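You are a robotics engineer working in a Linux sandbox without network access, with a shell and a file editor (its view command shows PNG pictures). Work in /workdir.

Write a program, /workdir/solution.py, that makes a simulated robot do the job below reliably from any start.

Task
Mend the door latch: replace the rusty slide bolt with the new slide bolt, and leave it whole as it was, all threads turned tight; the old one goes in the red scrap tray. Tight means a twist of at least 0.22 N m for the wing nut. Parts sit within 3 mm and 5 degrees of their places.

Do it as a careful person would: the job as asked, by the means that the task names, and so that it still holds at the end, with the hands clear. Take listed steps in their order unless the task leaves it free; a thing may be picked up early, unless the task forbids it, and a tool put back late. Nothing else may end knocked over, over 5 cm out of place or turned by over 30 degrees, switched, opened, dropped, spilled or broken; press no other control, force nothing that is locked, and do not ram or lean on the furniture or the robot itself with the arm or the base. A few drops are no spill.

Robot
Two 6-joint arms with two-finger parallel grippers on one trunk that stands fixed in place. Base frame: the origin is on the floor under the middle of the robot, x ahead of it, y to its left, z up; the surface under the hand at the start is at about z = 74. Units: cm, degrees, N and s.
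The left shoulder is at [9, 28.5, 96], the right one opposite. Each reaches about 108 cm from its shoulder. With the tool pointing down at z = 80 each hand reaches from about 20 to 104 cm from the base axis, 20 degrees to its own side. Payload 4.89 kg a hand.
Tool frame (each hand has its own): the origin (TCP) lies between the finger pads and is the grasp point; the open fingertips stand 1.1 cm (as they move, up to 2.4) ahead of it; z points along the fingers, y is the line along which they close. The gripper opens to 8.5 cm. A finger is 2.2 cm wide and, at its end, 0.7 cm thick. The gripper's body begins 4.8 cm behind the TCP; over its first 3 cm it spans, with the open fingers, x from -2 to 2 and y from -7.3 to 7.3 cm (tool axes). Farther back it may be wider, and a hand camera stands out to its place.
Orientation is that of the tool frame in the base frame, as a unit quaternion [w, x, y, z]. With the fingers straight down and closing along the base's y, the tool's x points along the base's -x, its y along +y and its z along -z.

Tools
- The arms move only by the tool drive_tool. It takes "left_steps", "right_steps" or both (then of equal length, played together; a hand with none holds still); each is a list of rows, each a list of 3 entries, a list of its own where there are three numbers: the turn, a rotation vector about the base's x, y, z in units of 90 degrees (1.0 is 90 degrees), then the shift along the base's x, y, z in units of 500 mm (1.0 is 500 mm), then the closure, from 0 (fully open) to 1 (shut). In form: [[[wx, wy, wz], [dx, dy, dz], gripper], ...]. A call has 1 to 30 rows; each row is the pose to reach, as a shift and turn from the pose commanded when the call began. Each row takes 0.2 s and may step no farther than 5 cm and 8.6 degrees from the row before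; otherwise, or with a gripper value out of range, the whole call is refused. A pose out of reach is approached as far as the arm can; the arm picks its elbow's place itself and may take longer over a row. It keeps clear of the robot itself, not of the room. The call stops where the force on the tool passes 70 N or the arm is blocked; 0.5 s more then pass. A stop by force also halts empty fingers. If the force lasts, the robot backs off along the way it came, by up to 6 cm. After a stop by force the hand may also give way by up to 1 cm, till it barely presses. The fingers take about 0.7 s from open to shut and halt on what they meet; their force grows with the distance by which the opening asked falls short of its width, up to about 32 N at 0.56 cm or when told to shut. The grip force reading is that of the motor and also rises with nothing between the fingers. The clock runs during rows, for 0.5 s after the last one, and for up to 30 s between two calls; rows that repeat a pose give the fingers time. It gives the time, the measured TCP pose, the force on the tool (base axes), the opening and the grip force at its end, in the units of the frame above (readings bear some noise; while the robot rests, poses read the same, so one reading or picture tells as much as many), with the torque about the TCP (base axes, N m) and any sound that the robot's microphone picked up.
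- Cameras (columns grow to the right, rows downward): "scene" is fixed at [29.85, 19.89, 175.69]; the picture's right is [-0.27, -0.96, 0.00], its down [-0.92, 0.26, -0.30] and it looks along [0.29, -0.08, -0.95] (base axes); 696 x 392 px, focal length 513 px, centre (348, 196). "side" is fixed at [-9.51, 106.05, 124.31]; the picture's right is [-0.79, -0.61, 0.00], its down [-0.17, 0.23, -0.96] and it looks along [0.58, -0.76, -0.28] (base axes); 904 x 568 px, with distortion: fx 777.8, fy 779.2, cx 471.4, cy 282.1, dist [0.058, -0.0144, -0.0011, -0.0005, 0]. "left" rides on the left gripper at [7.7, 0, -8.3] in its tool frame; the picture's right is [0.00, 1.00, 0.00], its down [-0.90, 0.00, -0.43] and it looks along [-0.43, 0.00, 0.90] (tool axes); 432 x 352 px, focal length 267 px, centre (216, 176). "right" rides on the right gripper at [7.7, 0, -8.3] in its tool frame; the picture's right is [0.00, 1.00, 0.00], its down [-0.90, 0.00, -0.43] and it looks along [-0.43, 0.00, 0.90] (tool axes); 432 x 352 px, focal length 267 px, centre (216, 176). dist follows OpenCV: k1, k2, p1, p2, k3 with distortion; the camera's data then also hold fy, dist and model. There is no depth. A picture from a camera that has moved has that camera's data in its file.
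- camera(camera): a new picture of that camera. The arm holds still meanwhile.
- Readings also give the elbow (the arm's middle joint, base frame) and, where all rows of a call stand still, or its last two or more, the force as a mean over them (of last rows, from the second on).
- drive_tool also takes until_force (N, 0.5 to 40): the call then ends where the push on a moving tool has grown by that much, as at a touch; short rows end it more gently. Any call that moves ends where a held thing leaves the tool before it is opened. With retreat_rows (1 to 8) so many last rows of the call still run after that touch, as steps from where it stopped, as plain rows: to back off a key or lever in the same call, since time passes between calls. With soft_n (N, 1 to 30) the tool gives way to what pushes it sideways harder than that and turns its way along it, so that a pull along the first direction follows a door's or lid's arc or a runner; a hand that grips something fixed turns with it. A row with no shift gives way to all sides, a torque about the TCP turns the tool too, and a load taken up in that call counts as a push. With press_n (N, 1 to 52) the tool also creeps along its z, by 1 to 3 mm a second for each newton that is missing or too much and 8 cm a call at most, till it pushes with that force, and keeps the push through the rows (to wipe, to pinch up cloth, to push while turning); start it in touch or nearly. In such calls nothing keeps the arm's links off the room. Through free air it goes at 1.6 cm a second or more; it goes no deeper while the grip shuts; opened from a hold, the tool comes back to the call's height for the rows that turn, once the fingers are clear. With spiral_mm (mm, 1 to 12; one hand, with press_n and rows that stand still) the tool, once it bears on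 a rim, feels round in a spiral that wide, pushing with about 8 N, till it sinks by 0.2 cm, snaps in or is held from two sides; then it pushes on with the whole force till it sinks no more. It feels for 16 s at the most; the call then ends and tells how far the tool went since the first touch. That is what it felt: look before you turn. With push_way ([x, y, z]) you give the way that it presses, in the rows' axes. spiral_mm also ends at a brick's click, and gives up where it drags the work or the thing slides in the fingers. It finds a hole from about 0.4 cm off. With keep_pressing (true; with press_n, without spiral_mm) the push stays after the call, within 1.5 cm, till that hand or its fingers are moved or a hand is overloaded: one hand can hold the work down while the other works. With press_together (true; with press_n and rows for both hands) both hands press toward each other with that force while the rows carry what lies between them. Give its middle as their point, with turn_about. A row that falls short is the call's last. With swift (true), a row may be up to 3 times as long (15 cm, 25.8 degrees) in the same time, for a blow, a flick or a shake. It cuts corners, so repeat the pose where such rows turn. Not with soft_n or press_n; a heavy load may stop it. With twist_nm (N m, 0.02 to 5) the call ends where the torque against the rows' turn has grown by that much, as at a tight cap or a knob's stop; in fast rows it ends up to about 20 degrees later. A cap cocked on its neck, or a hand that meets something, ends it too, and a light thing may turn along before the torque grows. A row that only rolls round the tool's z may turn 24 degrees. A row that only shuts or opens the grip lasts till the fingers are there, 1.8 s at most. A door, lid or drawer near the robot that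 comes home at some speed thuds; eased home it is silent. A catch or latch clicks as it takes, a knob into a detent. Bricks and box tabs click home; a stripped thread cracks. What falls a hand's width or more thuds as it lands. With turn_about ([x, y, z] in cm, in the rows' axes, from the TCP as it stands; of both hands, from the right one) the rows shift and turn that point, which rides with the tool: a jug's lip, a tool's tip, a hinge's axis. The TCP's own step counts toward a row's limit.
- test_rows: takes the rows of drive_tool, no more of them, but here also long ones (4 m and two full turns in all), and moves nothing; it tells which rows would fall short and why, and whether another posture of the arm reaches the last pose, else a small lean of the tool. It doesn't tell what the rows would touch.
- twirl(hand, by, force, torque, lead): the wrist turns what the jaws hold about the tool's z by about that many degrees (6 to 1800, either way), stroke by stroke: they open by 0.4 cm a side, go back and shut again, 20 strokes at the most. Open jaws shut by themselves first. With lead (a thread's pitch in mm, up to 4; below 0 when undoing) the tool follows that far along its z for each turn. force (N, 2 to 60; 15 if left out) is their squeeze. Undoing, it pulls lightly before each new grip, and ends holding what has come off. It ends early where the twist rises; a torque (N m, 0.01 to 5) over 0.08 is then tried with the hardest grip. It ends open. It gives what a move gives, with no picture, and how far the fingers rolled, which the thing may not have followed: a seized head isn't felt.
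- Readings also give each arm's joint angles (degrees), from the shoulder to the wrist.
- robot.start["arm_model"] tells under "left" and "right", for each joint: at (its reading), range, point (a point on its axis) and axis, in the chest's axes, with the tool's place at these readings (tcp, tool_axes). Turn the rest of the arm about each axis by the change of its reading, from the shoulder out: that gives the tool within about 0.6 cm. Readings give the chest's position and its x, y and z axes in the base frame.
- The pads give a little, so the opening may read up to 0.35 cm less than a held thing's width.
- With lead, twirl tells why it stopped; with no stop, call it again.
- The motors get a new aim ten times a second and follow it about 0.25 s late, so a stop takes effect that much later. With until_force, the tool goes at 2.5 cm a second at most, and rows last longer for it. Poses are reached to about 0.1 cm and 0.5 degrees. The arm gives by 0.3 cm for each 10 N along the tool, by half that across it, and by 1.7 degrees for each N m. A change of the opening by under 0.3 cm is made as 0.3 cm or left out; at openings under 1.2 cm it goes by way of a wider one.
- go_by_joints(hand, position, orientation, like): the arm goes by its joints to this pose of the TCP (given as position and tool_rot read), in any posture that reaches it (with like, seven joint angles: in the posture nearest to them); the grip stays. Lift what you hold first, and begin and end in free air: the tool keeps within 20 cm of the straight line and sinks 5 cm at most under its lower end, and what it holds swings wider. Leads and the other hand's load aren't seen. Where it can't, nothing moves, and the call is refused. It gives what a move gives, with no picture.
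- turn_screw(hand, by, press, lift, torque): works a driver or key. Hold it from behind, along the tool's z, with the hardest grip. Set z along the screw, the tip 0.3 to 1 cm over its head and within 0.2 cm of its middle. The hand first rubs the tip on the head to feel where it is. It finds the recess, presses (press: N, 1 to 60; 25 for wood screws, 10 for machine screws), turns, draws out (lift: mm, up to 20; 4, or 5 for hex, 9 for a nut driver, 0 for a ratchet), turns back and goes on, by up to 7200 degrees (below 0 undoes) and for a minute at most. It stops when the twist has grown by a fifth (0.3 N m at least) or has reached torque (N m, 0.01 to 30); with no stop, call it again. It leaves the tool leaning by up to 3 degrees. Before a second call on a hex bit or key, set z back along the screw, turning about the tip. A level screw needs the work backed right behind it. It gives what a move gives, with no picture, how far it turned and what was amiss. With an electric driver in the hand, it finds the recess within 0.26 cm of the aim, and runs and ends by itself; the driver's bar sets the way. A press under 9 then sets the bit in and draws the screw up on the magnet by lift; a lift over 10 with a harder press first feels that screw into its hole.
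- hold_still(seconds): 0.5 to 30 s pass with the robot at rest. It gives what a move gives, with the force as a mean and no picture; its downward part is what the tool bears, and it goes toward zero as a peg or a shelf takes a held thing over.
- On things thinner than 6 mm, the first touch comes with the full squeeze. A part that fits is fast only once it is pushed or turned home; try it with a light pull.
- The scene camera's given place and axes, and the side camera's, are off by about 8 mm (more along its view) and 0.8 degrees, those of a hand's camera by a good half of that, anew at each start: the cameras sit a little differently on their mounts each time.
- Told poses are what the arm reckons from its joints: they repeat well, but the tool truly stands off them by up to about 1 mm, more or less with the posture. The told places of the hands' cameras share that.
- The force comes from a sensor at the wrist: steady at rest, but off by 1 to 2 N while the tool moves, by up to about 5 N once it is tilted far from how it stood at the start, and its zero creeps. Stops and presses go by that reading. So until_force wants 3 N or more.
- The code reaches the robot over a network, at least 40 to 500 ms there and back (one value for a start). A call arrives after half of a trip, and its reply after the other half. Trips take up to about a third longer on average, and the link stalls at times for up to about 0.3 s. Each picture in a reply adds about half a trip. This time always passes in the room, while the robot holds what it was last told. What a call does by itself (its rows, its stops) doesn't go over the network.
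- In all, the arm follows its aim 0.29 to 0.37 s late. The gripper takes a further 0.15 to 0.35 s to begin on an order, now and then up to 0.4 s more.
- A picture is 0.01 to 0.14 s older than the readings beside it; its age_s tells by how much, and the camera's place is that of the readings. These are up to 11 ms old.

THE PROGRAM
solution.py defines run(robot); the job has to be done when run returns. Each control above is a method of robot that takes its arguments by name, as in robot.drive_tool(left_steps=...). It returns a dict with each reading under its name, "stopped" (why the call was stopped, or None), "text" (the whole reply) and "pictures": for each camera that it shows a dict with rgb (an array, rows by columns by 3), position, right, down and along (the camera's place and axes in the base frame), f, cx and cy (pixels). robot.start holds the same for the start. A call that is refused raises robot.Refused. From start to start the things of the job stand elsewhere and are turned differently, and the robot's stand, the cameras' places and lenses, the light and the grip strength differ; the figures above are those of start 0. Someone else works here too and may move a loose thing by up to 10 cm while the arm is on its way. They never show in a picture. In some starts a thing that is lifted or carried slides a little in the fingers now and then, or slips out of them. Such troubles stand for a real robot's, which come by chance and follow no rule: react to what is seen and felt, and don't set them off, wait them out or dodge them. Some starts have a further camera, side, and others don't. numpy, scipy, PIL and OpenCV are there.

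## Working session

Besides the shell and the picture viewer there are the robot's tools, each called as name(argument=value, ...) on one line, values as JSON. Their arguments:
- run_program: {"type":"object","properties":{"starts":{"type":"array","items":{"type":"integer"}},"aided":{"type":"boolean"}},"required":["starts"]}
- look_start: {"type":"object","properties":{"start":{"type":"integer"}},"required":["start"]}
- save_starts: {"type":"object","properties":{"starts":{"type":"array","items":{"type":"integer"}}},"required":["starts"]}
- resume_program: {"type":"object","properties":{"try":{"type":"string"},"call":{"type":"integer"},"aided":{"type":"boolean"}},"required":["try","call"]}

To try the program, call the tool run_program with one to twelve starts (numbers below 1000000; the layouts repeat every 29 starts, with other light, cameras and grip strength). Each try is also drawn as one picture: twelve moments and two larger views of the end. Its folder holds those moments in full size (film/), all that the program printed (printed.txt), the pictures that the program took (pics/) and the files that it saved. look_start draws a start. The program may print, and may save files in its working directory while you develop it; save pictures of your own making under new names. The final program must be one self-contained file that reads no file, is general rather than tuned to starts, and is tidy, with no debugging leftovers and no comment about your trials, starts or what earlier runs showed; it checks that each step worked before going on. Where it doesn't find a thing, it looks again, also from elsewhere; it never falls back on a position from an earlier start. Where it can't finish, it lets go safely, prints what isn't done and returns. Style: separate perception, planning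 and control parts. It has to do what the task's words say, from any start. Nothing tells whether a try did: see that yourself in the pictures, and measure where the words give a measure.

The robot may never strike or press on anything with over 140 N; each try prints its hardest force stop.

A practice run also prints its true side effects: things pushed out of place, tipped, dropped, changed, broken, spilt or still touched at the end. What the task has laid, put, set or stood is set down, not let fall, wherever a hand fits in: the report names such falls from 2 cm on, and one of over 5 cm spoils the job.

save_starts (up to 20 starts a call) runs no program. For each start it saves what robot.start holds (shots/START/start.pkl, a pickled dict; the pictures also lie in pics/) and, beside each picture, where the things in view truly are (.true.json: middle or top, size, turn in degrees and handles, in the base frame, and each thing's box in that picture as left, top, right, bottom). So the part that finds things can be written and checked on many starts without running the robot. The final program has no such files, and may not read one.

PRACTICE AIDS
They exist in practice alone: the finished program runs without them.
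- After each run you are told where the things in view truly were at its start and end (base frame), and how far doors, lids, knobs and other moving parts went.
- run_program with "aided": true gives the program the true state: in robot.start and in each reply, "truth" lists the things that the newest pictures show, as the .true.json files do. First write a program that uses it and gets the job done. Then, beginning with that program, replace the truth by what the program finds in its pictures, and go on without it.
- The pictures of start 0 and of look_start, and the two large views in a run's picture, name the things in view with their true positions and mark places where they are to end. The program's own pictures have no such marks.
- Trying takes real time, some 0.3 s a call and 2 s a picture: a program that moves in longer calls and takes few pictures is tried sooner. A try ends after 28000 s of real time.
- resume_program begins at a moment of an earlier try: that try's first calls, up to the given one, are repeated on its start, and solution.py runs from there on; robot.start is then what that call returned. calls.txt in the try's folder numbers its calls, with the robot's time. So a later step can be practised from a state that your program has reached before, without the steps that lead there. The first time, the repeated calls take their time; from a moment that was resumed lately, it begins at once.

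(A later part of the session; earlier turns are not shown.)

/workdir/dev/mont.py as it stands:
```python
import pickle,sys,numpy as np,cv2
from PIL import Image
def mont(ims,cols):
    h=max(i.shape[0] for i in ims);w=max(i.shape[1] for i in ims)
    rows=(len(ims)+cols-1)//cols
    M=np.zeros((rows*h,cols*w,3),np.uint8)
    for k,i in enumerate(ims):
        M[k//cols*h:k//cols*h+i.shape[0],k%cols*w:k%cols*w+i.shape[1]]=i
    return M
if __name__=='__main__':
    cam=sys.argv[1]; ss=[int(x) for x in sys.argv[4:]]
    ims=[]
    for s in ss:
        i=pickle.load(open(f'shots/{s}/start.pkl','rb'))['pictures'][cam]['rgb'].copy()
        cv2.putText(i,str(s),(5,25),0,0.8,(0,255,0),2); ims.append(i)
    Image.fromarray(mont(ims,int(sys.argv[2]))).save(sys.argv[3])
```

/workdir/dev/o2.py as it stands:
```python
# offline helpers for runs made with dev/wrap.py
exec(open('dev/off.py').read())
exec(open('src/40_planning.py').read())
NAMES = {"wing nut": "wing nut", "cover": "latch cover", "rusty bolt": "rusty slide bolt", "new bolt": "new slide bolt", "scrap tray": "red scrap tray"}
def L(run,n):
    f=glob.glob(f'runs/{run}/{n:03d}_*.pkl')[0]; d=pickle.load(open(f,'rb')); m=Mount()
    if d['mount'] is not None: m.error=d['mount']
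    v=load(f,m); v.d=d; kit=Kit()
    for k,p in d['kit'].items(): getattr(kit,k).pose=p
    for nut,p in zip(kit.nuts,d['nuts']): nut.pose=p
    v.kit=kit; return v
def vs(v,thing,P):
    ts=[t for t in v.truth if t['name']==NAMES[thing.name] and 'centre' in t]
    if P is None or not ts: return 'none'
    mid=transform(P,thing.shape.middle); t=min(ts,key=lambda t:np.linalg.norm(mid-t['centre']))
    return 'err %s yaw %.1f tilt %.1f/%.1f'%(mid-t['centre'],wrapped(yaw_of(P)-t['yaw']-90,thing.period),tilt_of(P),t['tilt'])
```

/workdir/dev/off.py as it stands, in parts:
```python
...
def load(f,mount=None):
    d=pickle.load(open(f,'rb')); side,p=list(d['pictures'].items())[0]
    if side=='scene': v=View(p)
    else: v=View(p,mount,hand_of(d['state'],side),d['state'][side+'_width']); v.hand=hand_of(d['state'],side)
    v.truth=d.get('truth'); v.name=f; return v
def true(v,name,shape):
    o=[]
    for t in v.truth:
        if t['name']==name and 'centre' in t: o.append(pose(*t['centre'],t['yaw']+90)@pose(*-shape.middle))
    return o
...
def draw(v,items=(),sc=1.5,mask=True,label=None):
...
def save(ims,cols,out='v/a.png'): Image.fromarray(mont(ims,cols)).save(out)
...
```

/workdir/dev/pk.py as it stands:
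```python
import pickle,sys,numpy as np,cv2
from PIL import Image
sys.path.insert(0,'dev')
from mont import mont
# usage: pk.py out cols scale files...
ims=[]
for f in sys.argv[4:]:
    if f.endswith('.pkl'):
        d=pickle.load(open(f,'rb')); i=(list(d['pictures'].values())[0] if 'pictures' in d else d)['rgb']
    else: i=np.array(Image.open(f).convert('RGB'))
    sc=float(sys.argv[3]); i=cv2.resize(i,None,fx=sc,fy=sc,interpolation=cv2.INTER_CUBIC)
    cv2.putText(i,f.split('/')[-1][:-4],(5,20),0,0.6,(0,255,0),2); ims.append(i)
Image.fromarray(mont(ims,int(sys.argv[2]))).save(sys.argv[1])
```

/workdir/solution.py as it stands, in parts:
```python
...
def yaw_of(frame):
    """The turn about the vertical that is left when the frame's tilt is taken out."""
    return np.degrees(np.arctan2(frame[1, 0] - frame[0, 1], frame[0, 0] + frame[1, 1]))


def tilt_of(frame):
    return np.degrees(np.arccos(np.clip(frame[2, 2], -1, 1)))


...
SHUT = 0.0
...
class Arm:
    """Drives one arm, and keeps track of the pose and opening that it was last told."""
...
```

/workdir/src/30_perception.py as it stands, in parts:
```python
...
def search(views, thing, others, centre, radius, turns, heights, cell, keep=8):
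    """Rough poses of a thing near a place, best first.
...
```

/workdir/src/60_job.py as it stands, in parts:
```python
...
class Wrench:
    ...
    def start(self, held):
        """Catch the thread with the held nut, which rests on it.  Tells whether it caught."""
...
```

```bash
cd /workdir; python3 dev/sm.py 013 | cut -c1-150 | awk '{k=$0; sub(/^ *\[[0-9 ]*\]/,"",k); if(k!=p) print; p=k}' | head -150
```

```text
== runs/013_start100
    [55 66] locate new bolt (85.94 -5.85 74.40 y-170.6 t0.0) err [ 23.84 -32.45   0.4 ] yaw -44.6 truetilt 0.0
    [260 443] locate new bolt (85.99 -5.91 74.00 y-170.6 t0.0) err [ 23.89 -32.51   0.  ] yaw -44.6 truetilt 0.0
    [264 452] pick raised Setback('it is no longer where it was')
    [275 462] locate new bolt (86.60 -5.90 74.40 y-169.7 t0.0) err [ 24.5 -32.5   0.4] yaw -43.7 truetilt 0.0
    [279 470] pick raised Setback('it is no longer where it was')
    [303 490] locate new bolt (83.22 2.18 76.46 y12.0 t72.6) err [ 22.99 -24.07   1.06] yaw -42.0 truetilt 0.0
    [303 490] plan Spot new bolt -> None
    [335 527] locate new bolt (83.23 13.81 74.40 y-169.3 t0.0) err [ 21.13 -12.79   0.4 ] yaw -43.3 truetilt 0.0
    [339 534] pick raised Setback('it is no longer where it was')
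    [348 543] locate new bolt (83.63 14.21 74.40 y-169.8 t0.0) err [ 21.53 -12.39   0.4 ] yaw -43.8 truetilt 0.0
    [352 551] pick raised Setback('it is no longer where it was')
    [361 561] locate new bolt (84.14 14.29 74.40 y-170.4 t0.0) err [ 22.04 -12.31   0.4 ] yaw -44.4 truetilt 0.0
    [365 569] pick raised Setback('it is no longer where it was')
    [374 579] locate new bolt (84.94 11.95 74.40 y9.2 t0.0) err [ 22.84 -14.65   0.4 ] yaw -44.8 truetilt 0.0
    [378 587] pick raised Setback('it is no longer where it was')
    [387 597] locate new bolt (85.39 12.12 74.40 y8.6 t0.0) err [ 23.29 -14.48   0.4 ] yaw -45.4 truetilt 0.0
== runs/013_start102
    [91 101] locate new bolt (86.92 3.34 76.17 y176.6 t71.0) err [42.11 -5.93  0.82] yaw -53.4 truetilt 0.0
    [328 544] locate new bolt (88.78 8.90 73.60 y-2.3 t111.6) err [40.22 -0.25 -3.14] yaw -52.3 truetilt 0.0
    [329 551] plan Spot new bolt -> None
    [356 585] locate new bolt (88.86 -6.41 74.57 y177.7 t17.6) err [ 41.57 -15.51   0.48] yaw -52.3 truetilt 0.0
    [361 598] pick raised Setback('it is no longer where it was')
    [372 610] locate new bolt (88.79 -5.96 74.76 y178.2 t10.9) err [ 41.72 -15.22   0.73] yaw -51.8 truetilt 0.0
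    [376 618] pick raised Setback('it is no longer where it was')
    [411 653] locate new bolt (86.54 -5.95 76.13 y176.9 t66.3) err [ 41.67 -15.21   0.93] yaw -53.1 truetilt 0.0
    [411 653] plan Spot new bolt -> None
    [444 690] locate new bolt (88.43 -4.47 73.54 y178.0 t113.4) err [ 39.89 -13.6   -3.25] yaw -52.0 truetilt 0.0
    [444 690] plan Spot new bolt -> None
    [453 702] locate new bolt (88.84 -6.01 74.52 y178.2 t11.8) err [ 41.73 -15.22   0.48] yaw -51.8 truetilt 0.0
    [457 710] pick raised Setback('it is no longer where it was')
    [481 733] locate new bolt (86.46 3.06 76.26 y177.9 t76.9) err [41.71 -6.21  0.71] yaw -52.1 truetilt 0.0
    [481 733] plan Spot new bolt -> None
    [518 772] locate new bolt (88.74 -8.60 74.62 y178.0 t11.9) err [ 41.62 -17.78   0.58] yaw -52.0 truetilt 0.0
== runs/013_start103
    [109 101] locate new bolt (91.94 8.19 76.03 y10.9 t74.3) err [ 24.12 -19.64   0.57] yaw 6.9 truetilt 0.0
    [321 487] locate new bolt (92.30 7.02 75.91 y11.4 t77.1) err [ 24.52 -20.79   0.35] yaw 7.4 truetilt 0.0
    [321 487] plan Spot new bolt -> None
    [352 519] locate new bolt (90.14 19.95 76.17 y-168.4 t74.7) err [22.33 -7.87  0.7 ] yaw 7.6 truetilt 0.0
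    [352 519] plan Spot new bolt -> None
    [361 529] locate new bolt (90.20 19.65 76.32 y-167.4 t75.4) err [22.4  -8.17  0.83] yaw 8.6 truetilt 0.0
    [361 529] plan Spot new bolt -> None
    [370 540] locate new bolt (90.20 19.65 76.32 y-168.0 t75.3) err [22.4  -8.17  0.83] yaw 8.0 truetilt 0.0
    [370 540] plan Spot new bolt -> None
    [379 551] locate new bolt (90.21 19.74 76.25 y-168.4 t75.4) err [22.4  -8.08  0.75] yaw 7.6 truetilt 0.0
    [379 551] plan Spot new bolt -> None
    [402 583] locate new bolt (91.93 18.78 73.04 y-168.1 t105.3) err [20.34 -9.81 -3.49] yaw 7.9 truetilt 0.0
    [402 583] plan Spot new bolt -> None
    [418 604] locate new bolt (91.97 13.32 76.25 y-168.9 t112.3) err [ 20.45 -15.25  -0.51] yaw 7.1 truetilt 0.0
    [418 604] plan Spot new bolt -> None
    [438 628] locate new bolt (91.44 20.76 73.26 y-168.4 t102.7) err [19.83 -7.83 -3.18] yaw 7.6 truetilt 0.0
== runs/013_start106
    [272 506] locate new bolt (90.79 35.22 74.40 y49.4 t0.0) err [ 0.09 -0.08  0.4 ] yaw 0.4 truetilt 0.0
== runs/013_start108
== runs/013_start109
    [271 494]      l move<carry 30  (63.62 16.37 82.35 y24.5 t0.4) w0.00 F [-0.4 -0.8 -0.5] M [ 0.12 -0.05 -0.01] stopped in row 15 (left hand): the h
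    [271 494] put raised Setback('it slipped out of the fingers')
    [443 794] pick raised Setback('it is no longer where it was')
== runs/013_start111
    [116 222]      l feel<carry 6 {'until_force': 14} (70.27 -0.11 84.14 y90.0 t0.3) w0.00 F [ 0.2 -0.2 -0.3] M [ 0.    0.02 -0.02] stopped in row 6 (
    [116 222] put raised Setback('it slipped out of the fingers')
    [132 242] locate wing nut (68.91 -1.66 79.06 y110.2 t140.9) err [ 0.13 -0.02  0.04] yaw 48.2 truetilt 141.0
    [132 242] plan Spot wing nut -> None
    [139 250] locate wing nut (68.89 -1.65 79.12 y110.3 t141.0) err [ 0.12 -0.01  0.1 ] yaw 48.3 truetilt 141.0
    [139 250] plan Spot wing nut -> None
    [146 258] locate wing nut (68.88 -1.66 79.10 y109.6 t141.1) err [ 0.11 -0.02  0.08] yaw 47.6 truetilt 141.0
    [146 258] plan Spot wing nut -> None
    [153 266] locate wing nut (68.87 -1.67 79.12 y110.0 t141.1) err [ 0.1  -0.03  0.1 ] yaw 48.0 truetilt 141.0
    [153 266] plan Spot wing nut -> None
    [160 274] locate wing nut (68.90 -1.67 79.10 y110.4 t140.9) err [ 0.12 -0.03  0.08] yaw 48.4 truetilt 141.0
    [160 274] plan Spot wing nut -> None
    [167 282] locate wing nut (68.90 -1.66 79.10 y110.2 t141.0) err [ 0.12 -0.02  0.08] yaw 48.2 truetilt 141.0
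    [167 282] plan Spot wing nut -> None
    [174 290] locate wing nut (68.90 -1.67 79.06 y109.9 t140.9) err [ 0.12 -0.04  0.04] yaw 47.9 truetilt 141.0
== runs/013_start113
    [68 79] locate new bolt (62.91 37.90 74.40 y-47.0 t0.0) err [0.01 0.   0.4 ] yaw 0.0 truetilt 0.0
    [115 215] inhand wing nut 0.37 slid -0.14 dxy 0.03 -0.01 tilt 0.1 err [0.07, -0.0, 0.17] -19.8
    [176 370] inhand wing nut 0.52 slid 1.51 dxy 0.08 -1.11 tilt 1.0 err [0.19, -1.22, -1.63] -4.8
    [180 377] inhand wing nut 0.61 slid -0.44 dxy -0.03 0.01 tilt 8.9 err [-0.17, -1.05, -1.24] -4.5
    [183 383] put wing nut False (48.58 -5.08 74.08 y0.2 t0.2)
    [187 387] inhand wing nut 0.64 slid 0.02 dxy -0.03 0.00 tilt 0.5 err [-0.08, -0.89, -1.31] -5.1
    [191 395] inhand wing nut 0.64 slid -0.03 dxy 0.01 0.00 tilt 0.6 err [0.01, -0.9, -1.33] -5.3
    [194 399] put wing nut False (43.62 -5.11 74.11 y0.1 t0.0)
    [198 404] inhand wing nut 0.60 slid 0.03 dxy -0.03 0.00 tilt 0.0 err [0.0, -0.93, -1.38] -5.7
    [202 411] inhand wing nut 0.62 slid -0.02 dxy 0.00 0.01 tilt 0.4 err [-0.0, -0.88, -1.34] -5.6
    [205 416] put wing nut False (48.60 -10.10 74.16 y-0.0 t0.1)
    [325 574] pick raised Setback('it is no longer where it was')
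== runs/013_start115
== runs/013_start118
    [88 112] locate new bolt (81.90 24.99 73.75 y-177.1 t105.2) err [36.97  1.35 -2.78] yaw 0.9 truetilt 0.0
    [308 553] locate new bolt (82.66 23.06 75.16 y4.3 t9.8) err [39.66 -0.6   1.13] yaw 4.3 truetilt 0.0
    [314 565] pick raised Setback('the fingers met something on their way down')
    [337 599] locate new bolt (84.09 11.40 74.98 y2.5 t0.5) err [ 41.4  -12.11   0.98] yaw 2.5 truetilt 0.0
    [343 610] pick raised Setback('the fingers met something on their way down')
    [352 625] locate new bolt (85.56 13.39 75.04 y-176.5 t2.1) err [ 42.79 -10.14   1.04] yaw 3.5 truetilt 0.0
    [359 637] pick raised Setback('the fingers met something on their way down')
    [368 648] locate new bolt (86.62 13.33 74.99 y-176.2 t1.7) err [ 43.86 -10.17   0.99] yaw 3.8 truetilt 0.0
    [374 659] pick raised Setback('the fingers met something on their way down')
    [383 674] locate new bolt (87.52 11.49 75.25 y4.1 t1.5) err [ 44.78 -12.02   1.25] yaw 4.1 truetilt 0.0
    [389 685] pick raised Setback('the fingers met something on their way down')
    [400 696] locate new bolt (88.16 13.34 74.96 y-175.4 t3.8) err [ 45.33 -10.18   0.95] yaw 4.6 truetilt 0.0
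    [406 708] pick raised Setback('the fingers met something on their way down')
    [417 720] locate new bolt (88.49 13.30 75.22 y-175.2 t2.9) err [ 45.69 -10.2    1.21] yaw 4.8 truetilt 0.0
    [423 731] pick raised Setback('the fingers met something on their way down')
    [450 769] locate new bolt (89.19 11.29 75.16 y4.9 t2.0) err [ 46.44 -12.15   1.16] yaw 4.9 truetilt 0.0
== runs/013_start120
== runs/013_start123
    [112 203]      l feel<carry 6 {'until_force': 14} (65.02 5.10 84.13 y89.7 t0.2) w0.00 F [ 0.  -0.3 -0.3] M [ 0.03 -0.01  0.  ] stopped in row 6 (l
    [112 203] put raised Setback('it slipped out of the fingers')
    [129 225]      l turn<undo 7  (64.00 3.42 81.20 y89.0 t2.4) w0.00 F [-4.6 -2.7  0.6] M [-0.05  0.06  0.04] stopped in row 7 (left hand): the held 
    [135 239] put raised Setback('it slipped out of the fingers')
    [160 273]      l turn<undo 7  (64.00 3.43 81.16 y89.2 t2.3) w0.00 F [-5.  -4.2  1. ] M [-0.02  0.04  0.04] stopped in row 7 (left hand): the held 
    [166 287] put raised Setback('it slipped out of the fingers')
    [176 298] recognise wing nut None
    [224 370]      l turn<undo 7  (63.97 3.42 81.17 y89.0 t2.3) w0.00 F [-4.1 -3.1  1. ] M [0.01 0.   0.04] stopped in row 7 (left hand): the held thi
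    [230 384] put raised Setback('it slipped out of the fingers')
    [255 418]      l turn<undo 7  (63.99 3.41 81.18 y89.4 t2.0) w0.00 F [-3.8 -2.7  0.8] M [-0.03  0.06  0.03] stopped in row 7 (left hand): the held 
    [258 426] undo raised Setback('the wing nut is not between the fingers')
    [258 426] pick raised Setback('the wing nut is not between the fingers')
```

```bash
cd /workdir; for s in 100 102 103 118; do echo $s; awk '/measure_latch/{f=1} f{print} /locate new bolt/{exit}' runs/013_start$s/log.txt | grep "hints\|new bolt\|pic" | cut -c1-170 | tail -22 | grep -v "n0 \|n1 "; done | cut -c1-150; cat > /tmp/t.py <<'E'
exec(open('dev/o2.py').read())
ims=[]
for s in (100,102,103,118):
    f=[f for f in sorted(glob.glob(f'runs/013_start{s}/*hints_s.pkl'))][-1]; v=L(f'013_start{s}',int(f.split('/')[-1][:3]))
    T=true(v,'new slide bolt',v.kit.new_bolt.shape)
    ims.append(draw(v,[],1.3,False))
save(ims,2)
E
python3 /tmp/t.py
```

```text
100
[7 10]    pic 003_measure_latch_r.pkl
[10 13]    pic 004_measure_latch_r.pkl
[13 14]    pic 005_measure_latch_r.pkl
[16 16]    pic 006_measure_latch_r.pkl
[19 20]    pic 007_measure_latch_r.pkl
[22 26]    pic 008_measure_latch_r.pkl
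[26 34]    pic 009_measure_latch_l.pkl
[29 36]    pic 010_measure_latch_l.pkl
[32 38]    pic 011_measure_latch_l.pkl
[35 41]    pic 012_measure_latch_l.pkl
[38 47]    pic 013_measure_latch_l.pkl
[40 51]    pic 014_hints_s.pkl
[40 51] hints new bolt ['(85.11 -5.94 74.00 y-170.2 t0.0)', '(85.08 -5.96 74.00 y9.8 t0.0)', '(85.99 -10.91 74.00 y10.4 t0.0)'] cpu 0.5
[43 55]    pic 015_confirm_r.pkl
[46 58]    pic 016_confirm_r.pkl
[51 62]    pic 017_confirm_r.pkl
[55 66]    pic 018_confirm_r.pkl
[55 66] best_fit   new bolt n8 0.48 (84.11 5.67 74.52 y9.7 t13.7) cpu 0.1
[55 66] best_fit   new bolt n12 0.49 (82.52 0.91 77.34 y9.1 t77.0) cpu 0.2
[55 66] recognise new bolt (85.94 -5.85 74.40 y-170.6 t0.0) cpu 2.8
[55 66] locate new bolt (85.94 -5.85 74.40 y-170.6 t0.0) err [ 23.84 -32.45   0.4 ] yaw -44.6 truetilt 0.0 cpu 2.9
102
[54 58] hints new bolt ['(87.38 -10.77 74.00 y-0.8 t0.0)', '(48.55 8.81 74.00 y49.7 t0.0)', '(90.46 -11.50 74.00 y177.9 t0.0)'] cpu 0.6
[57 63]    pic 015_confirm_r.pkl
[60 66]    pic 016_confirm_r.pkl
[64 71]    pic 017_confirm_r.pkl
[67 76]    pic 018_confirm_r.pkl
[67 76] best_fit   new bolt n8 0.47 (88.85 -1.99 74.71 y-1.8 t3.2) cpu 0.1
[67 76] best_fit   new bolt n12 0.38 (86.57 -2.74 75.47 y-167.6 t87.0) cpu 0.2
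[67 76] recognise new bolt (88.85 -1.99 74.71 y-1.8 t3.2) cpu 3.0
[73 83]    pic 019_confirm_r.pkl
[78 88]    pic 020_confirm_r.pkl
[78 88] best_fit   new bolt n8 0.43 (88.87 -2.20 74.59 y-1.6 t4.7) cpu 0.2
[78 88] best_fit   new bolt n12 0.46 (88.63 7.14 73.59 y177.4 t108.3) cpu 0.2
[78 88] recognise new bolt (88.63 7.14 73.59 y177.4 t108.3) cpu 3.1
[85 96]    pic 021_confirm_r.pkl
[91 101]    pic 022_confirm_r.pkl
[91 101] best_fit   new bolt n8 0.42 (89.02 -1.55 74.76 y-1.7 t24.8) cpu 0.1
[91 101] best_fit   new bolt n12 0.51 (86.92 3.34 76.17 y176.6 t71.0) cpu 0.2
[91 101] recognise new bolt (86.92 3.34 76.17 y176.6 t71.0) cpu 3.0
[91 101] locate new bolt (86.92 3.34 76.17 y176.6 t71.0) err [42.11 -5.93  0.82] yaw -53.4 truetilt 0.0 cpu 9.3
103
[60 60]    pic 016_confirm_r.pkl
[64 64]    pic 017_confirm_r.pkl
[67 67]    pic 018_confirm_r.pkl
[77 75]    pic 019_confirm_l.pkl
[85 79]    pic 020_confirm_l.pkl
[85 79] best_fit   new bolt n8 0.41 (92.99 16.56 74.60 y11.4 t12.1) cpu 0.1
[85 79] best_fit   new bolt n12 0.44 (93.19 13.27 73.36 y11.4 t111.7) cpu 0.2
[85 79] recognise new bolt (93.19 13.27 73.36 y11.4 t111.7) cpu 3.1
[90 86]    pic 021_confirm_l.pkl
[94 90]    pic 022_confirm_l.pkl
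[94 90] best_fit   new bolt n8 0.43 (95.89 2.23 74.49 y-168.7 t11.4) cpu 0.1
[94 90] best_fit   new bolt n12 0.41 (92.80 6.51 76.08 y10.7 t71.4) cpu 0.2
[94 90] recognise new bolt (95.89 2.23 74.49 y-168.7 t11.4) cpu 3.0
[102 97]    pic 023_confirm_l.pkl
[109 101]    pic 024_confirm_l.pkl
[109 101] best_fit   new bolt n8 0.44 (96.54 -1.00 74.54 y11.4 t15.3) cpu 0.1
[109 101] best_fit   new bolt n12 0.47 (91.94 8.19 76.03 y10.9 t74.3) cpu 0.2
[109 101] recognise new bolt (91.94 8.19 76.03 y10.9 t74.3) cpu 3.2
[109 101] locate new bolt (91.94 8.19 76.03 y10.9 t74.3) err [ 24.12 -19.64   0.57] yaw 6.9 truetilt 0.0 cpu 9.5
118
[67 77] best_fit   new bolt n8 0.42 (81.04 6.98 79.72 y-174.0 t18.7) cpu 0.1
[67 77] best_fit   new bolt n12 0.48 (77.75 19.53 79.73 y1.1 t60.7) cpu 0.2
[67 77] recognise new bolt (77.75 19.53 79.73 y1.1 t60.7) cpu 3.0
[71 85]    pic 019_confirm_l.pkl
[74 89]    pic 020_confirm_l.pkl
[74 89] best_fit   new bolt n8 0.42 (83.48 11.92 74.71 y3.8 t11.6) cpu 0.2
[74 89] best_fit   new bolt n12 0.45 (82.63 15.81 73.62 y4.8 t107.8) cpu 0.2
[74 89] recognise new bolt (82.63 15.81 73.62 y4.8 t107.8) cpu 2.9
[78 97]    pic 021_confirm_l.pkl
[81 101]    pic 022_confirm_l.pkl
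[81 101] best_fit   new bolt n8 0.45 (83.51 11.15 74.89 y3.5 t10.2) cpu 0.1
[81 101] best_fit   new bolt n12 0.47 (82.34 19.21 73.72 y-175.4 t104.9) cpu 0.2
[81 101] recognise new bolt (82.34 19.21 73.72 y-175.4 t104.9) cpu 2.9
[85 108]    pic 023_confirm_l.pkl
[88 112]    pic 024_confirm_l.pkl
[88 112] best_fit   new bolt n8 0.47 (83.44 11.07 75.00 y3.7 t5.2) cpu 0.1
[88 112] best_fit   new bolt n12 0.51 (81.90 24.99 73.75 y-177.1 t105.2) cpu 0.2
[88 112] recognise new bolt (81.90 24.99 73.75 y-177.1 t105.2) cpu 2.8
[88 112] locate new bolt (81.90 24.99 73.75 y-177.1 t105.2) err [36.97  1.35 -2.78] yaw 0.9 truetilt 0.0 cpu 11.8
```

View /workdir/v/a.png

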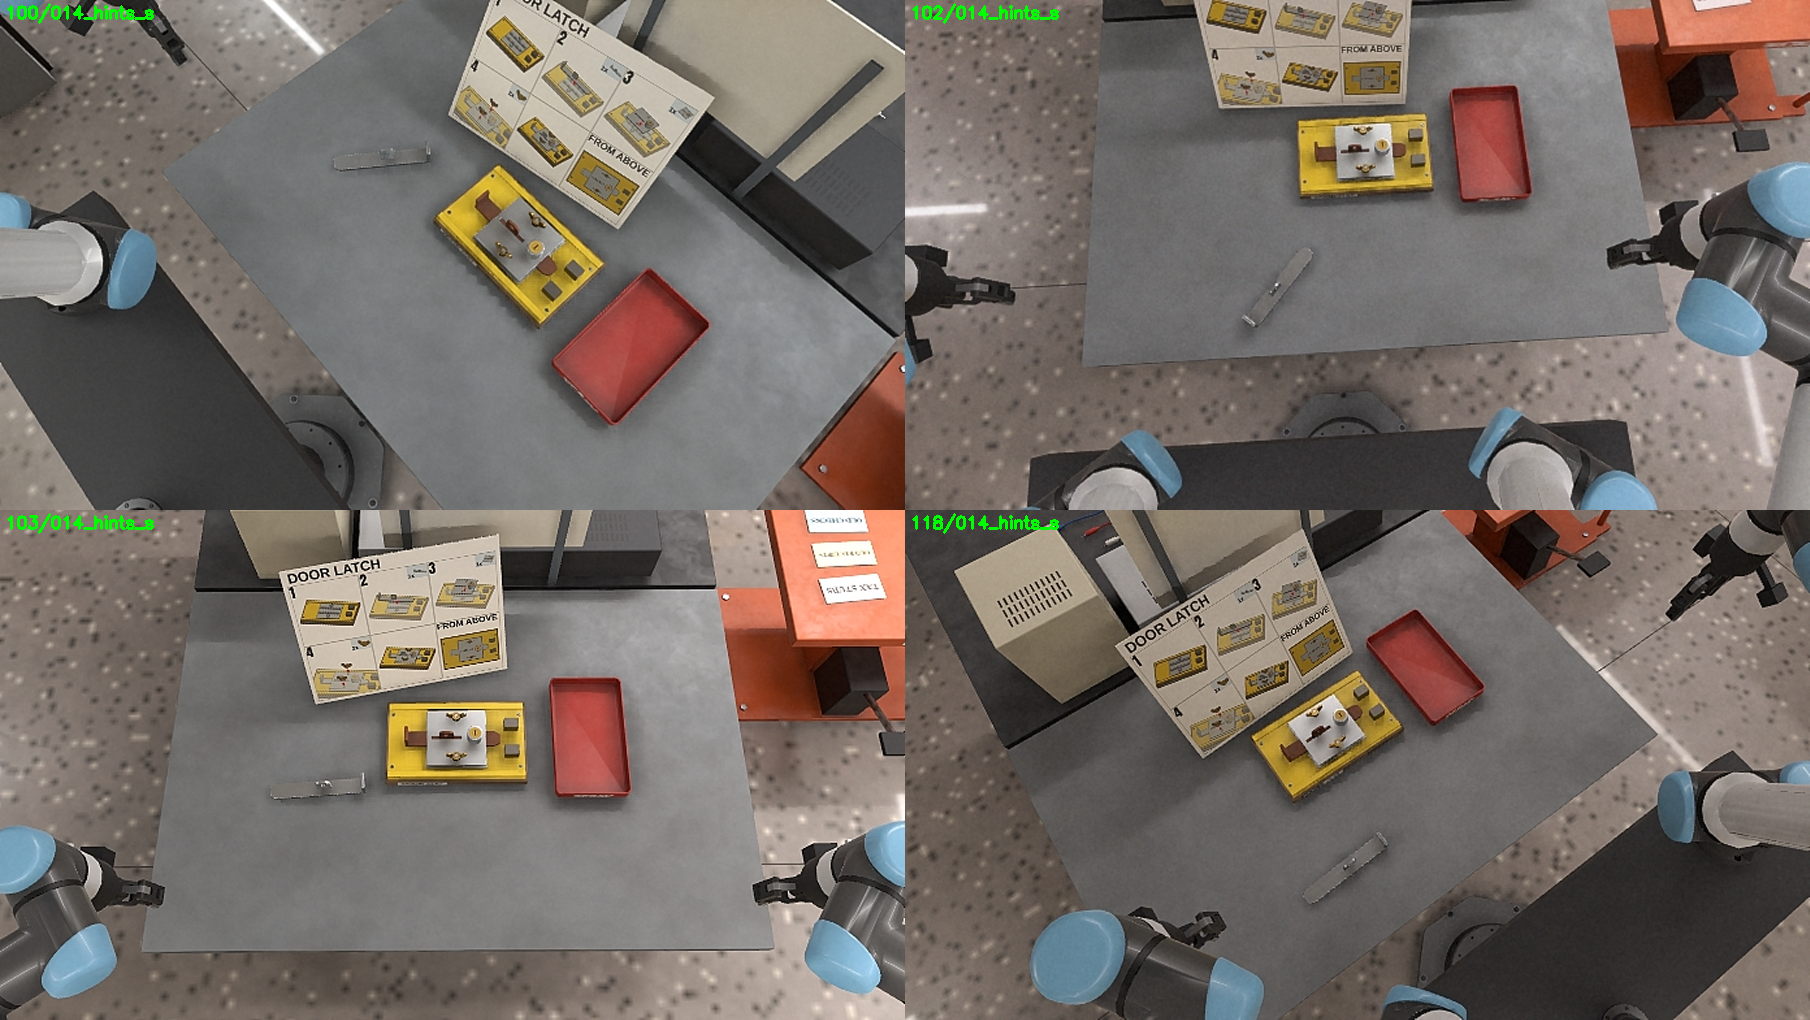

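```bash
cd /workdir; cat > /tmp/t.py <<'E'
import glob,re,collections,json,numpy as np
R=collections.defaultdict(list)
for f in sorted(glob.glob('runs/01[23]_start*/log.txt')):
    sc=[];stage=0
    for l in open(f):
        if '===' in l: stage+=1
        m=re.search(r'best_fit   (.*?) n(\d+) (\S+)',l)
        if 'pic ' in l: sc=[]
        if m and m[1]!='latch': sc.append(float(m[3]))
        m=re.search(r'\] locate (.*?) \((.*) t(\S+)\) err \[(.*?)\]',l)
        if m and sc:
            e=np.abs([float(x) for x in m[4].split()]).max(); z=float(m[2].split()[2])
            R[m[1],'ok' if e<.6 else 'BAD','tilted' if float(m[3])>5 else 'low' if z<75 else 'high', stage>4 if m[1]=='new bolt' else ''].append(max(sc))
for k,v in sorted(R.items()): print(k,len(v),np.percentile(v,[0,10,50,90,100]).round(2))
for s in (0,3,7):
  for t in json.load(open(glob.glob(f'shots/{s}/pics/*side*.true.json')[0])) if glob.glob(f'shots/{s}/pics/*side*.true.json') else []:
    if 'leaflet' in str(t): print(t)
E
python3 /tmp/t.py; ls shots/0 shots/0/pics; grep -l leaflet shots/*/pics/*.true.json | wc -l; python3 -c "
import json,glob
for f in glob.glob('shots/*/pics/*.true.json')[:40]:
    d=json.load(open(f)); d=d if isinstance(d,list) else list(d.values())[0]
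    for t in d:
        if 'leaflet' in str(t): print(f,t)
" | head -4 | cut -c1-500
```

```text
('cover', 'ok', 'high', '') 34 [0.73 0.75 0.81 0.86 0.88]
('cover', 'ok', 'low', '') 24 [0.74 0.77 0.86 0.91 0.92]
('new bolt', 'BAD', 'high', False) 4 [0.51 0.51 0.53 0.54 0.54]
('new bolt', 'BAD', 'low', False) 11 [0.5  0.5  0.52 0.56 0.56]
('new bolt', 'BAD', 'tilted', False) 21 [0.45 0.45 0.49 0.52 0.55]
('new bolt', 'ok', 'high', False) 12 [0.61 0.65 0.69 0.72 0.74]
('new bolt', 'ok', 'high', True) 20 [0.6  0.61 0.64 0.67 0.67]
('new bolt', 'ok', 'low', False) 23 [0.69 0.7  0.74 0.8  0.81]
('rusty bolt', 'ok', 'high', '') 28 [0.57 0.59 0.63 0.68 0.72]
('rusty bolt', 'ok', 'low', '') 14 [0.55 0.56 0.68 0.74 0.76]
('rusty bolt', 'ok', 'tilted', '') 1 [0.75 0.75 0.75 0.75 0.75]
('scrap tray', 'ok', 'low', '') 44 [0.56 0.59 0.63 0.68 0.71]
('wing nut', 'ok', 'high', '') 54 [0.56 0.6  0.68 0.74 0.8 ]
('wing nut', 'ok', 'low', '') 49 [0.56 0.68 0.72 0.8  0.82]
('wing nut', 'ok', 'tilted', '') 7 [0.76 0.77 0.77 0.77 0.78]
shots/0:
pics
start.pkl

shots/0/pics:
000_left.json
000_left.png
000_left.true.json
000_right.json
000_right.png
000_right.true.json
000_scene.json
000_scene.png
000_scene.true.json
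000_side.json
000_side.png
000_side.true.json
36Traceback (most recent call last):
  File "<string>", line 5, in <module>
    for t in d:
             ^
TypeError: 'float' object is not iterable
```

```bash
cd /workdir; f=$(grep -l leaflet shots/*/pics/*.true.json | head -1); python3 -c "
import json,glob,numpy as np
d=json.load(open('$f')); print({k:(v if not isinstance(v,list) else len(v)) for k,v in d.items()})
key=[k for k,v in d.items() if isinstance(v,list) and v and isinstance(v[0],dict)][0]
seen={}
for f in glob.glob('shots/*/pics/*.true.json'):
    for t in json.load(open(f))[key]:
        if t['name']=='leaflet': seen[int(f.split('/')[1])]=t
print(list(seen.values())[0])
for s,t in sorted(seen.items()): print(s,t['centre'],t['size'],t['yaw'],t.get('tilt'),t.get('foot_top_z'))
" | cut -c1-400
```

```text
{'time_s': 0.0, 'things': 8}
{'name': 'leaflet', 'centre': [93.9, 9.6, 87.3], 'size': [42.0, 19.3, 26.5], 'yaw': -86.0, 'tilt': 0, 'foot_top_z': [74.0, 100.5], 'box': [0, 252, 227, 352]}
4 [90.4, 2.5, 87.3] [42.0, 19.3, 26.5] -90.0 0 [74.0, 100.5]
8 [93.9, 9.6, 87.3] [42.0, 19.3, 26.5] -86.0 0 [74.0, 100.5]
10 [96.7, -12.9, 87.3] [42.0, 19.3, 26.5] -92.0 0 [74.0, 100.5]
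12 [90.2, -6.4, 87.3] [42.0, 19.3, 26.5] -89.0 0 [74.0, 100.5]
15 [97.0, 0.6, 87.3] [42.0, 19.3, 26.5] -92.0 0 [74.0, 100.5]
18 [87.8, 8.9, 87.3] [42.0, 19.3, 26.5] -96.0 0 [74.0, 100.5]
20 [90.6, 15.6, 87.3] [42.0, 19.3, 26.5] -92.0 0 [74.0, 100.5]
21 [87.0, 15.6, 87.3] [42.0, 19.3, 26.5] -80.0 0 [74.0, 100.5]
22 [90.6, -7.2, 87.3] [42.0, 19.3, 26.5] -89.0 0 [74.0, 100.5]
```

```bash
cd /workdir; python3 dev/pk.py v/a.png 4 1.0 runs/013_start100/00[3457]_*.pkl runs/013_start103/00[3457]_*.pkl runs/013_start118/00[3457]_*.pkl
```

```text
(no output)
```

View /workdir/v/a.png

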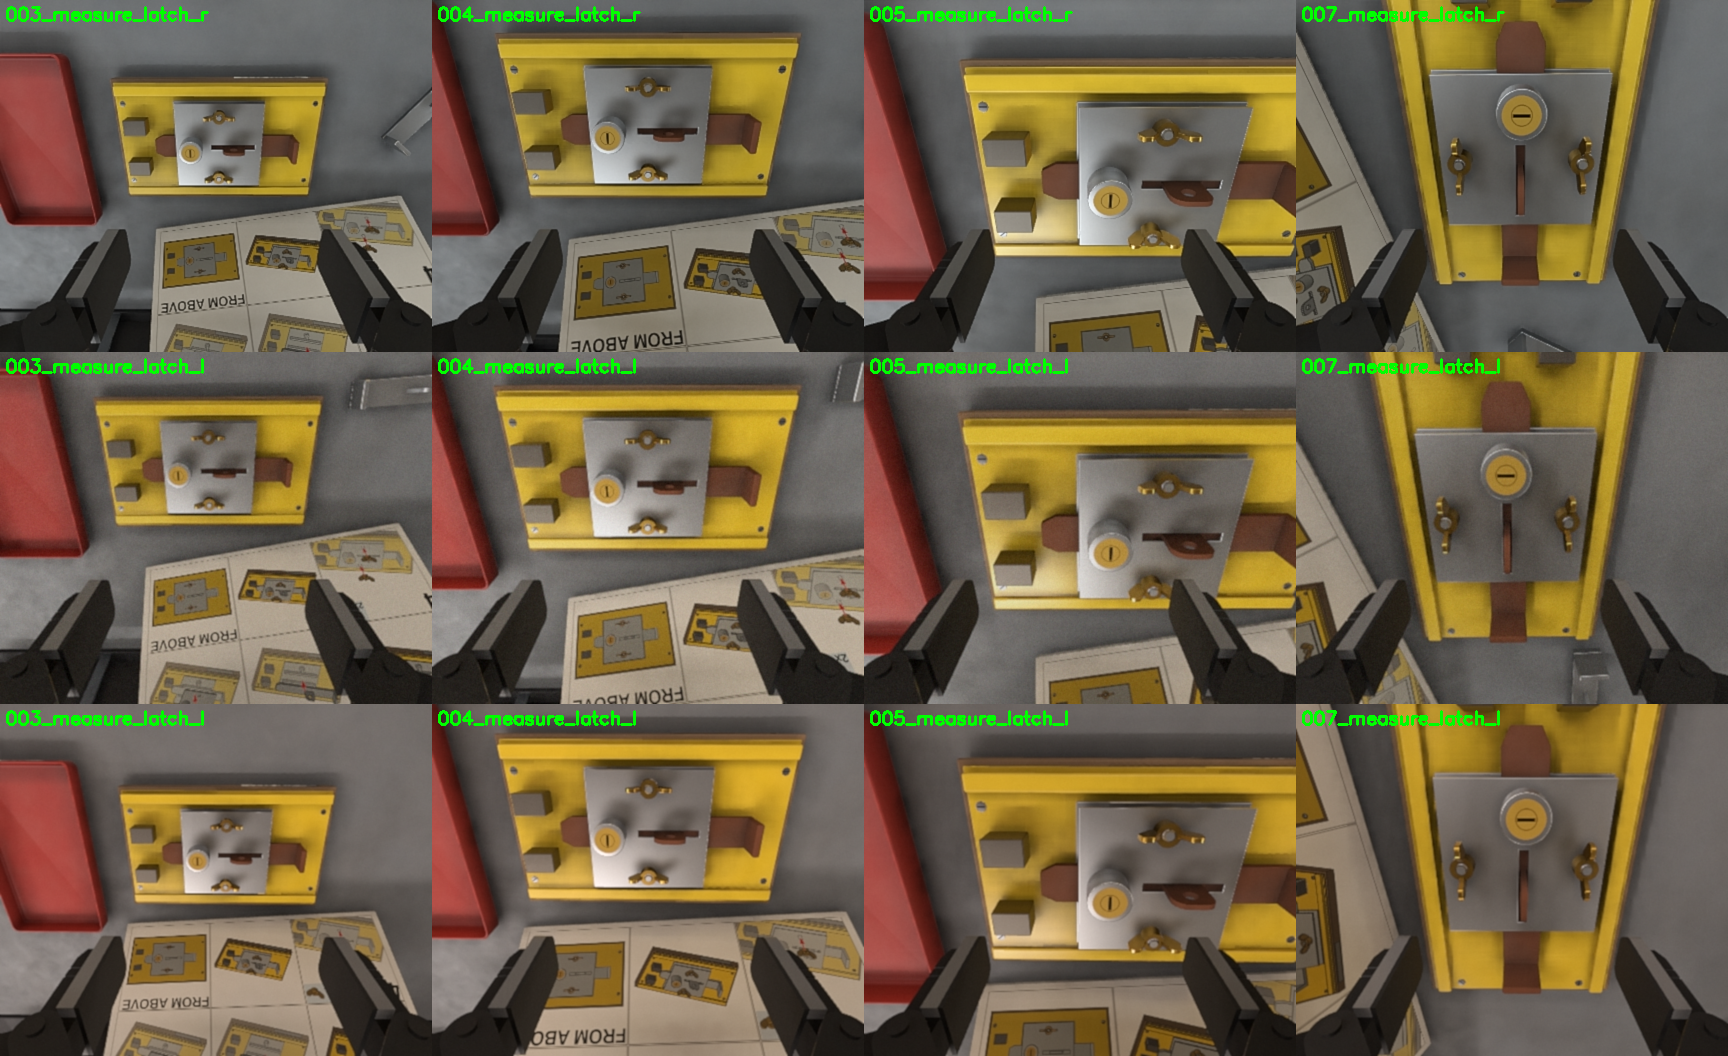

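```bash
cd /workdir; awk '/^\[108 /{f=1} f{print} /^\[136 /{exit}' runs/013_start123/log.txt | grep -v "n0 " | cut -c1-175 | sed 's/ cpu.*//'; grep "locate wing" runs/013_start123/log.txt | head -8 | cut -c1-130
```

```text
[108 196]      l grip_again<undo 12  (65.02 5.08 81.17 y-89.8 t0.3) w1.67 F [1.2 0.2 0.6] M [-0.04 -0.07  0.01]  
[109 198]      l turn<undo 8  (65.05 4.99 81.19 y89.9 t0.3) w1.67 F [-1.2 -2.8  0.5] M [ 0.   -0.01  0.02]  
[110 200]      l feel<on_thread 4 {'until_force': 4} (65.03 5.02 81.58 y89.8 t0.2) w1.67 F [-0.4 -1.1 -0.6] M [ 0.01 -0.02  0.01]  
[111 201]      l on_thread<undo 1  (65.02 5.02 81.19 y89.7 t0.2) w1.67 F [-0.2 -0.9  0.6] M [-0.01  0.01  0.02]  
[111 201] on_thread False h4.53
[111 201] undo None h4.53
[111 201] pick wing nut held (0.00 0.00 -2.72 y-90.0 t0.0) err [-0.08 -0.08  0.03] yaw -5.3 truetilt 1.0
[112 203]      l feel<carry 6 {'until_force': 14} (65.02 5.10 84.13 y89.7 t0.2) w0.00 F [ 0.  -0.3 -0.3] M [ 0.03 -0.01  0.  ] stopped in row 6 (left hand): the held thing lef
[112 203] put raised Setback('it slipped out of the fingers')
[113 205]      l set_opening<let_go 3  (65.02 5.10 84.14 y89.7 t0.2) w2.47 F [-0.1 -0.1 -0.2] M [ 0.01 -0.01 -0.01]  
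[114 207]      l let_go<bring 3  (65.03 5.08 88.07 y89.7 t0.2) w2.47 F [ 0.2 -0.2 -0.1] M [0.02 0.04 0.  ]  
[117 208]      l move<travel 3  (65.02 5.08 88.04 y74.3 t0.2) w8.51 F [ 0.2 -0.1  0. ] M [0.02 0.04 0.  ]  
[118 208]    pic 022_confirm_l.pkl
[120 212]      l move<travel 11  (65.01 5.09 88.03 y-0.5 t0.1) w8.51 F [-0.1  0.   0.2] M [-0.02 -0.01  0.01]  
[121 212]    pic 023_confirm_l.pkl
[121 212] best_fit   wing nut n1 0.18 (64.92 5.07 81.73 y-1.2 t10.4)
[121 212] best_fit   wing nut n8 0.74 (65.02 5.11 78.49 y19.8 t1.2)
[121 212] recognise wing nut (65.02 5.11 78.49 y19.8 t1.2)
[121 212] best_fit   latch n1 0.82 (69.41 5.10 74.00 y0.0 t0.0)
[121 212] locate wing nut (65.02 5.11 78.49 y19.8 t1.2) err [-0.1   0.11  0.05] yaw -0.2 truetilt 0.0
[123 212] plan Spot wing nut -> ('(0.00 0.00 2.72 y-90.0 t0.0)', '(-14.00 -14.00 0.00 y0.0 t0.0)')
[124 216]      l move<travel 11  (64.92 5.15 85.20 y-70.3 t1.1) w3.23 F [ 0.  -0.2  0.5] M [0.02 0.01 0.02]  
[125 216]    pic 024_pick_l.pkl
[125 216] best_fit   wing nut n1 0.84 (65.01 5.10 78.49 y20.1 t1.2)
[126 218]      l move<pick 2  (65.02 5.09 84.19 y-69.8 t0.1) w3.23 F [-0.1 -0.3  0.5] M [ 0.04 -0.01  0.03]  
[127 220]      l feel<pick 8 {'until_force': 5} (65.06 5.10 81.17 y-69.8 t0.1) w3.23 F [-0.1 -0.7  0.5] M [0.1  0.01 0.02]  
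[128 222]      l set_opening<pick 3  (65.01 5.08 81.18 y-70.3 t0.1) w1.67 F [-2.5 -1.2  0.7] M [0.03 0.02 0.01]  
[129 225]      l turn<undo 7  (64.00 3.42 81.20 y89.0 t2.4) w0.00 F [-4.6 -2.7  0.6] M [-0.05  0.06  0.04] stopped in row 7 (left hand): the held thing left the tool;  
[130 227]      l feel<on_thread 4 {'until_force': 4} (63.98 3.41 81.43 y89.2 t2.3) w0.00 F [-2.  -2.4 -1.9] M [-0.01  0.05  0.02]  
[131 228]      l on_thread<undo 1  (64.00 3.35 81.31 y89.2 t2.2) w0.00 F [-2.7 -2.6  2.5] M [0.04 0.03 0.02]  
[131 228] on_thread False h4.55
[131 228] undo None h4.55
[131 228] pick wing nut held (0.00 0.00 -2.72 y90.0 t0.0) err [-1.13 -1.71  0.15] yaw -22.8 truetilt 0.0
[132 230]      l feel<carry 6 {'until_force': 14} (64.07 3.43 84.06 y88.8 t2.0) w0.00 F [-0.2 -0.6 -0.1] M [ 0.07 -0.03  0.01]  
[133 237]      l move<carry 30  (54.45 -10.51 79.05 y-90.2 t2.2) w0.00 F [ 0.  -0.4  0.1] M [0.06 0.01 0.02]  
[134 238]      l move<carry 1  (54.44 -10.51 79.05 y-90.2 t2.2) w0.00 F [ 0.2 -0.3  0.1] M [0.04 0.04 0.02]  
[135 239]      l move<carry 2  (55.48 -8.92 79.16 y-90.2 t0.2) w0.00 F [-0.4 -0.4  0.2] M [ 0.04 -0.05  0.  ]  
[135 239] put raised Setback('it slipped out of the fingers')
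[136 241]      l set_opening<let_go 3  (55.48 -8.89 79.15 y-90.2 t0.5) w2.47 F [-0.3 -0.3  0.3] M [ 0.04 -0.05  0.01]  
[75 88] locate wing nut (64.98 5.09 77.72 y-0.0 t0.0) err [-0.12  0.09 -0.02] yaw -0.0 truetilt 0.0 cpu 0.1
[121 212] locate wing nut (65.02 5.11 78.49 y19.8 t1.2) err [-0.1   0.11  0.05] yaw -0.2 truetilt 0.0 cpu 0.6
[152 260] locate wing nut (65.02 5.11 78.48 y22.2 t1.1) err [-0.1   0.1   0.04] yaw 0.2 truetilt 0.0 cpu 0.5
[216 357] locate wing nut (65.01 5.09 78.51 y22.3 t1.3) err [-0.11  0.08  0.07] yaw 0.3 truetilt 0.0 cpu 6.5
[247 405] locate wing nut (65.01 5.09 78.53 y22.1 t1.3) err [-0.11  0.08  0.09] yaw 0.1 truetilt 0.0 cpu 0.6
[269 439] locate wing nut (65.02 5.10 78.42 y-2.2 t1.2) err [-0.1   0.09 -0.02] yaw -0.2 truetilt 0.0 cpu 0.6
[298 493] locate wing nut (55.44 -8.84 74.00 y0.7 t0.0) err [-0.06  0.06 -0.04] yaw -0.3 truetilt 0.0 cpu 0.1
[305 500] locate wing nut (73.79 5.09 77.72 y-0.0 t0.0) err [-0.11  0.09 -0.02] yaw -0.0 truetilt 0.0 cpu 0.1
```

```bash
cd /workdir; cat > /tmp/t.py <<'E'
import pickle,glob,numpy as np
np.set_printoptions(precision=1,suppress=True,linewidth=200)
st=pickle.load(open('shots/0/start.pkl','rb'))
for j in st['arm_model']['left']['joints'] if 'joints' in st['arm_model']['left'] else st['arm_model']['left']: print(j)
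for f in sorted(glob.glob('runs/013_start123/0[123]*pick*.pkl')):
    d=pickle.load(open(f,'rb'))['state']; print(f[-16:],d['left_position'],d['left_joint angles'],d['left_elbow'])
E
python3 /tmp/t.py | cut -c1-200; grep "turn<undo\|feel<pick" runs/013_start123/log.txt | grep -v "turn<undo 8.*w1.6" | cut -c1-150; sed -n 128,131p runs/013_start123/calls.txt | cut -c1-200
```

```text
at
range
point
axis
slides
tcp
tool_axes
3/021_pick_l.pkl [64.91, 5.11, 84.49] [21.0, 36.7, 0.0, 86.3, 122.8, 90.1, 111.0] [29.48, 32.2, 130.1]
3/024_pick_l.pkl [64.92, 5.15, 85.2] [21.0, 35.8, 0.0, 87.1, 124.0, 90.4, -49.3] [28.89, 32.4, 130.49]
3/029_pick_l.pkl [64.94, 5.06, 85.2] [21.2, 35.9, 0.0, 86.8, 123.6, 90.7, -46.5] [28.99, 32.3, 130.41]
[81 96]      l feel<pick 8 {'until_force': 5} (65.04 5.06 80.48 y89.5 t0.1) w3.19 F [0.1 0.  0.1] M [-0.02  0.02  0.01]  
[83 99]      l turn<undo 1  (65.01 5.06 80.48 y89.8 t0.3) w1.67 F [-0.3  0.1  0.5] M [-0.02  0.   -0.08]  
[127 220]      l feel<pick 8 {'until_force': 5} (65.06 5.10 81.17 y-69.8 t0.1) w3.23 F [-0.1 -0.7  0.5] M [0.1  0.01 0.02]  
[129 225]      l turn<undo 7  (64.00 3.42 81.20 y89.0 t2.4) w0.00 F [-4.6 -2.7  0.6] M [-0.05  0.06  0.04] stopped in row 7 (left hand): the held thin
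[158 268]      l feel<pick 8 {'until_force': 5} (64.99 5.11 81.20 y-67.7 t0.2) w3.15 F [ 0.  -0.4  1. ] M [0.05 0.   0.02]  
[160 273]      l turn<undo 7  (64.00 3.43 81.16 y89.2 t2.3) w0.00 F [-5.  -4.2  1. ] M [-0.02  0.04  0.04] stopped in row 7 (left hand): the held thin
[222 365]      l feel<pick 8 {'until_force': 5} (64.99 5.04 81.22 y-67.2 t0.1) w3.23 F [-0.6 -0.5  1.4] M [ 0.06 -0.09  0.02]  
[224 370]      l turn<undo 7  (63.97 3.42 81.17 y89.0 t2.3) w0.00 F [-4.1 -3.1  1. ] M [0.01 0.   0.04] stopped in row 7 (left hand): the held thing l
[253 413]      l feel<pick 8 {'until_force': 5} (65.00 5.07 81.23 y-67.8 t0.4) w3.15 F [-0.2 -0.3  0.9] M [ 0.04 -0.01  0.02]  
[255 418]      l turn<undo 7  (63.99 3.41 81.18 y89.4 t2.0) w0.00 F [-3.8 -2.7  0.8] M [-0.03  0.06  0.03] stopped in row 7 (left hand): the held thin
[275 447]      l feel<pick 8 {'until_force': 5} (64.98 5.10 81.17 y87.7 t0.1) w3.23 F [-0.1 -0.6  1.1] M [ 0.09 -0.02  0.02]  
[277 450]      l turn<undo 1  (65.01 5.10 81.18 y89.8 t0.3) w1.67 F [-0.2 -0.4  1. ] M [ 0.05 -0.07 -0.01]  
[311 508]      l feel<pick 8 {'until_force': 5} (73.83 5.05 80.45 y89.8 t0.3) w3.19 F [-0.1 -0.4  0.8] M [ 0.06 -0.01  0.03]  
[313 512]      l turn<undo 1  (73.82 5.05 80.46 y89.8 t0.3) w1.67 F [-0.1 -0.6  1.1] M [ 0.09 -0.02  0.02]  
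[369 651]      l feel<pick 8 {'until_force': 5} (69.42 1.31 80.30 y-0.1 t0.0) w4.64 F [-0.6 -0.1  1.1] M [ 0.01 -0.08  0.03]  
[414 717]      r feel<pick 8 {'until_force': 5} (69.45 7.08 80.71 y-90.2 t0.3) w2.43 F [ 0.  -0.1  0. ] M [0.03 0.02 0.  ]  
[452 775]      l feel<pick 8 {'until_force': 5} (61.96 23.63 78.11 y13.1 t0.1) w2.47 F [-0.1  0.2  0.9] M [-0.03 -0.01  0.03]  
[482 819]      l feel<pick 8 {'until_force': 5} (50.43 1.18 76.91 y0.0 t0.1) w4.64 F [-0.2 -0.3  0.7] M [ 0.04 -0.02  0.03]  
[519 872]      l feel<pick 8 {'until_force': 5} (55.43 -8.79 76.70 y-89.2 t0.3) w3.23 F [-0.3 -0.4  0.9] M [ 0.04 -0.03  0.04]  
[602 1053]      l feel<pick 8 {'until_force': 5} (48.49 -9.86 76.71 y-89.4 t0.3) w3.19 F [ 0.  -0.6  0.6] M [0.07 0.   0.03]  
128 222.1 s drive_tool
129 224.9 s drive_tool
130 226.6 s drive_tool
131 227.7 s drive_tool
```

```bash
cd /workdir; cat src/*.py > solution.py; cat >> solution.py <<'E'
def run(robot):
    np.set_printoptions(precision=2, suppress=True)
    arm = Arm(robot, "left"); arm.opening = SHUT
    def sh(t):
        H = arm.hand; print(t, H[:3, 3], "y%.1f t%.1f w%.2f" % (yaw_of(H), tilt_of(H), arm.width), arm.force, arm.readings["left_joint angles"], arm.readings.get("stopped"))
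    sh("start")
    for k, n in enumerate((2, 2, 3)):
        arm.readings = robot.drive_tool(left_steps=[[[0, 0, 22.9 * (i + 1) / 90], [0, 0, 0], 1.0] for i in range(n)]); sh(k)
E
```

```text
(no output)
```

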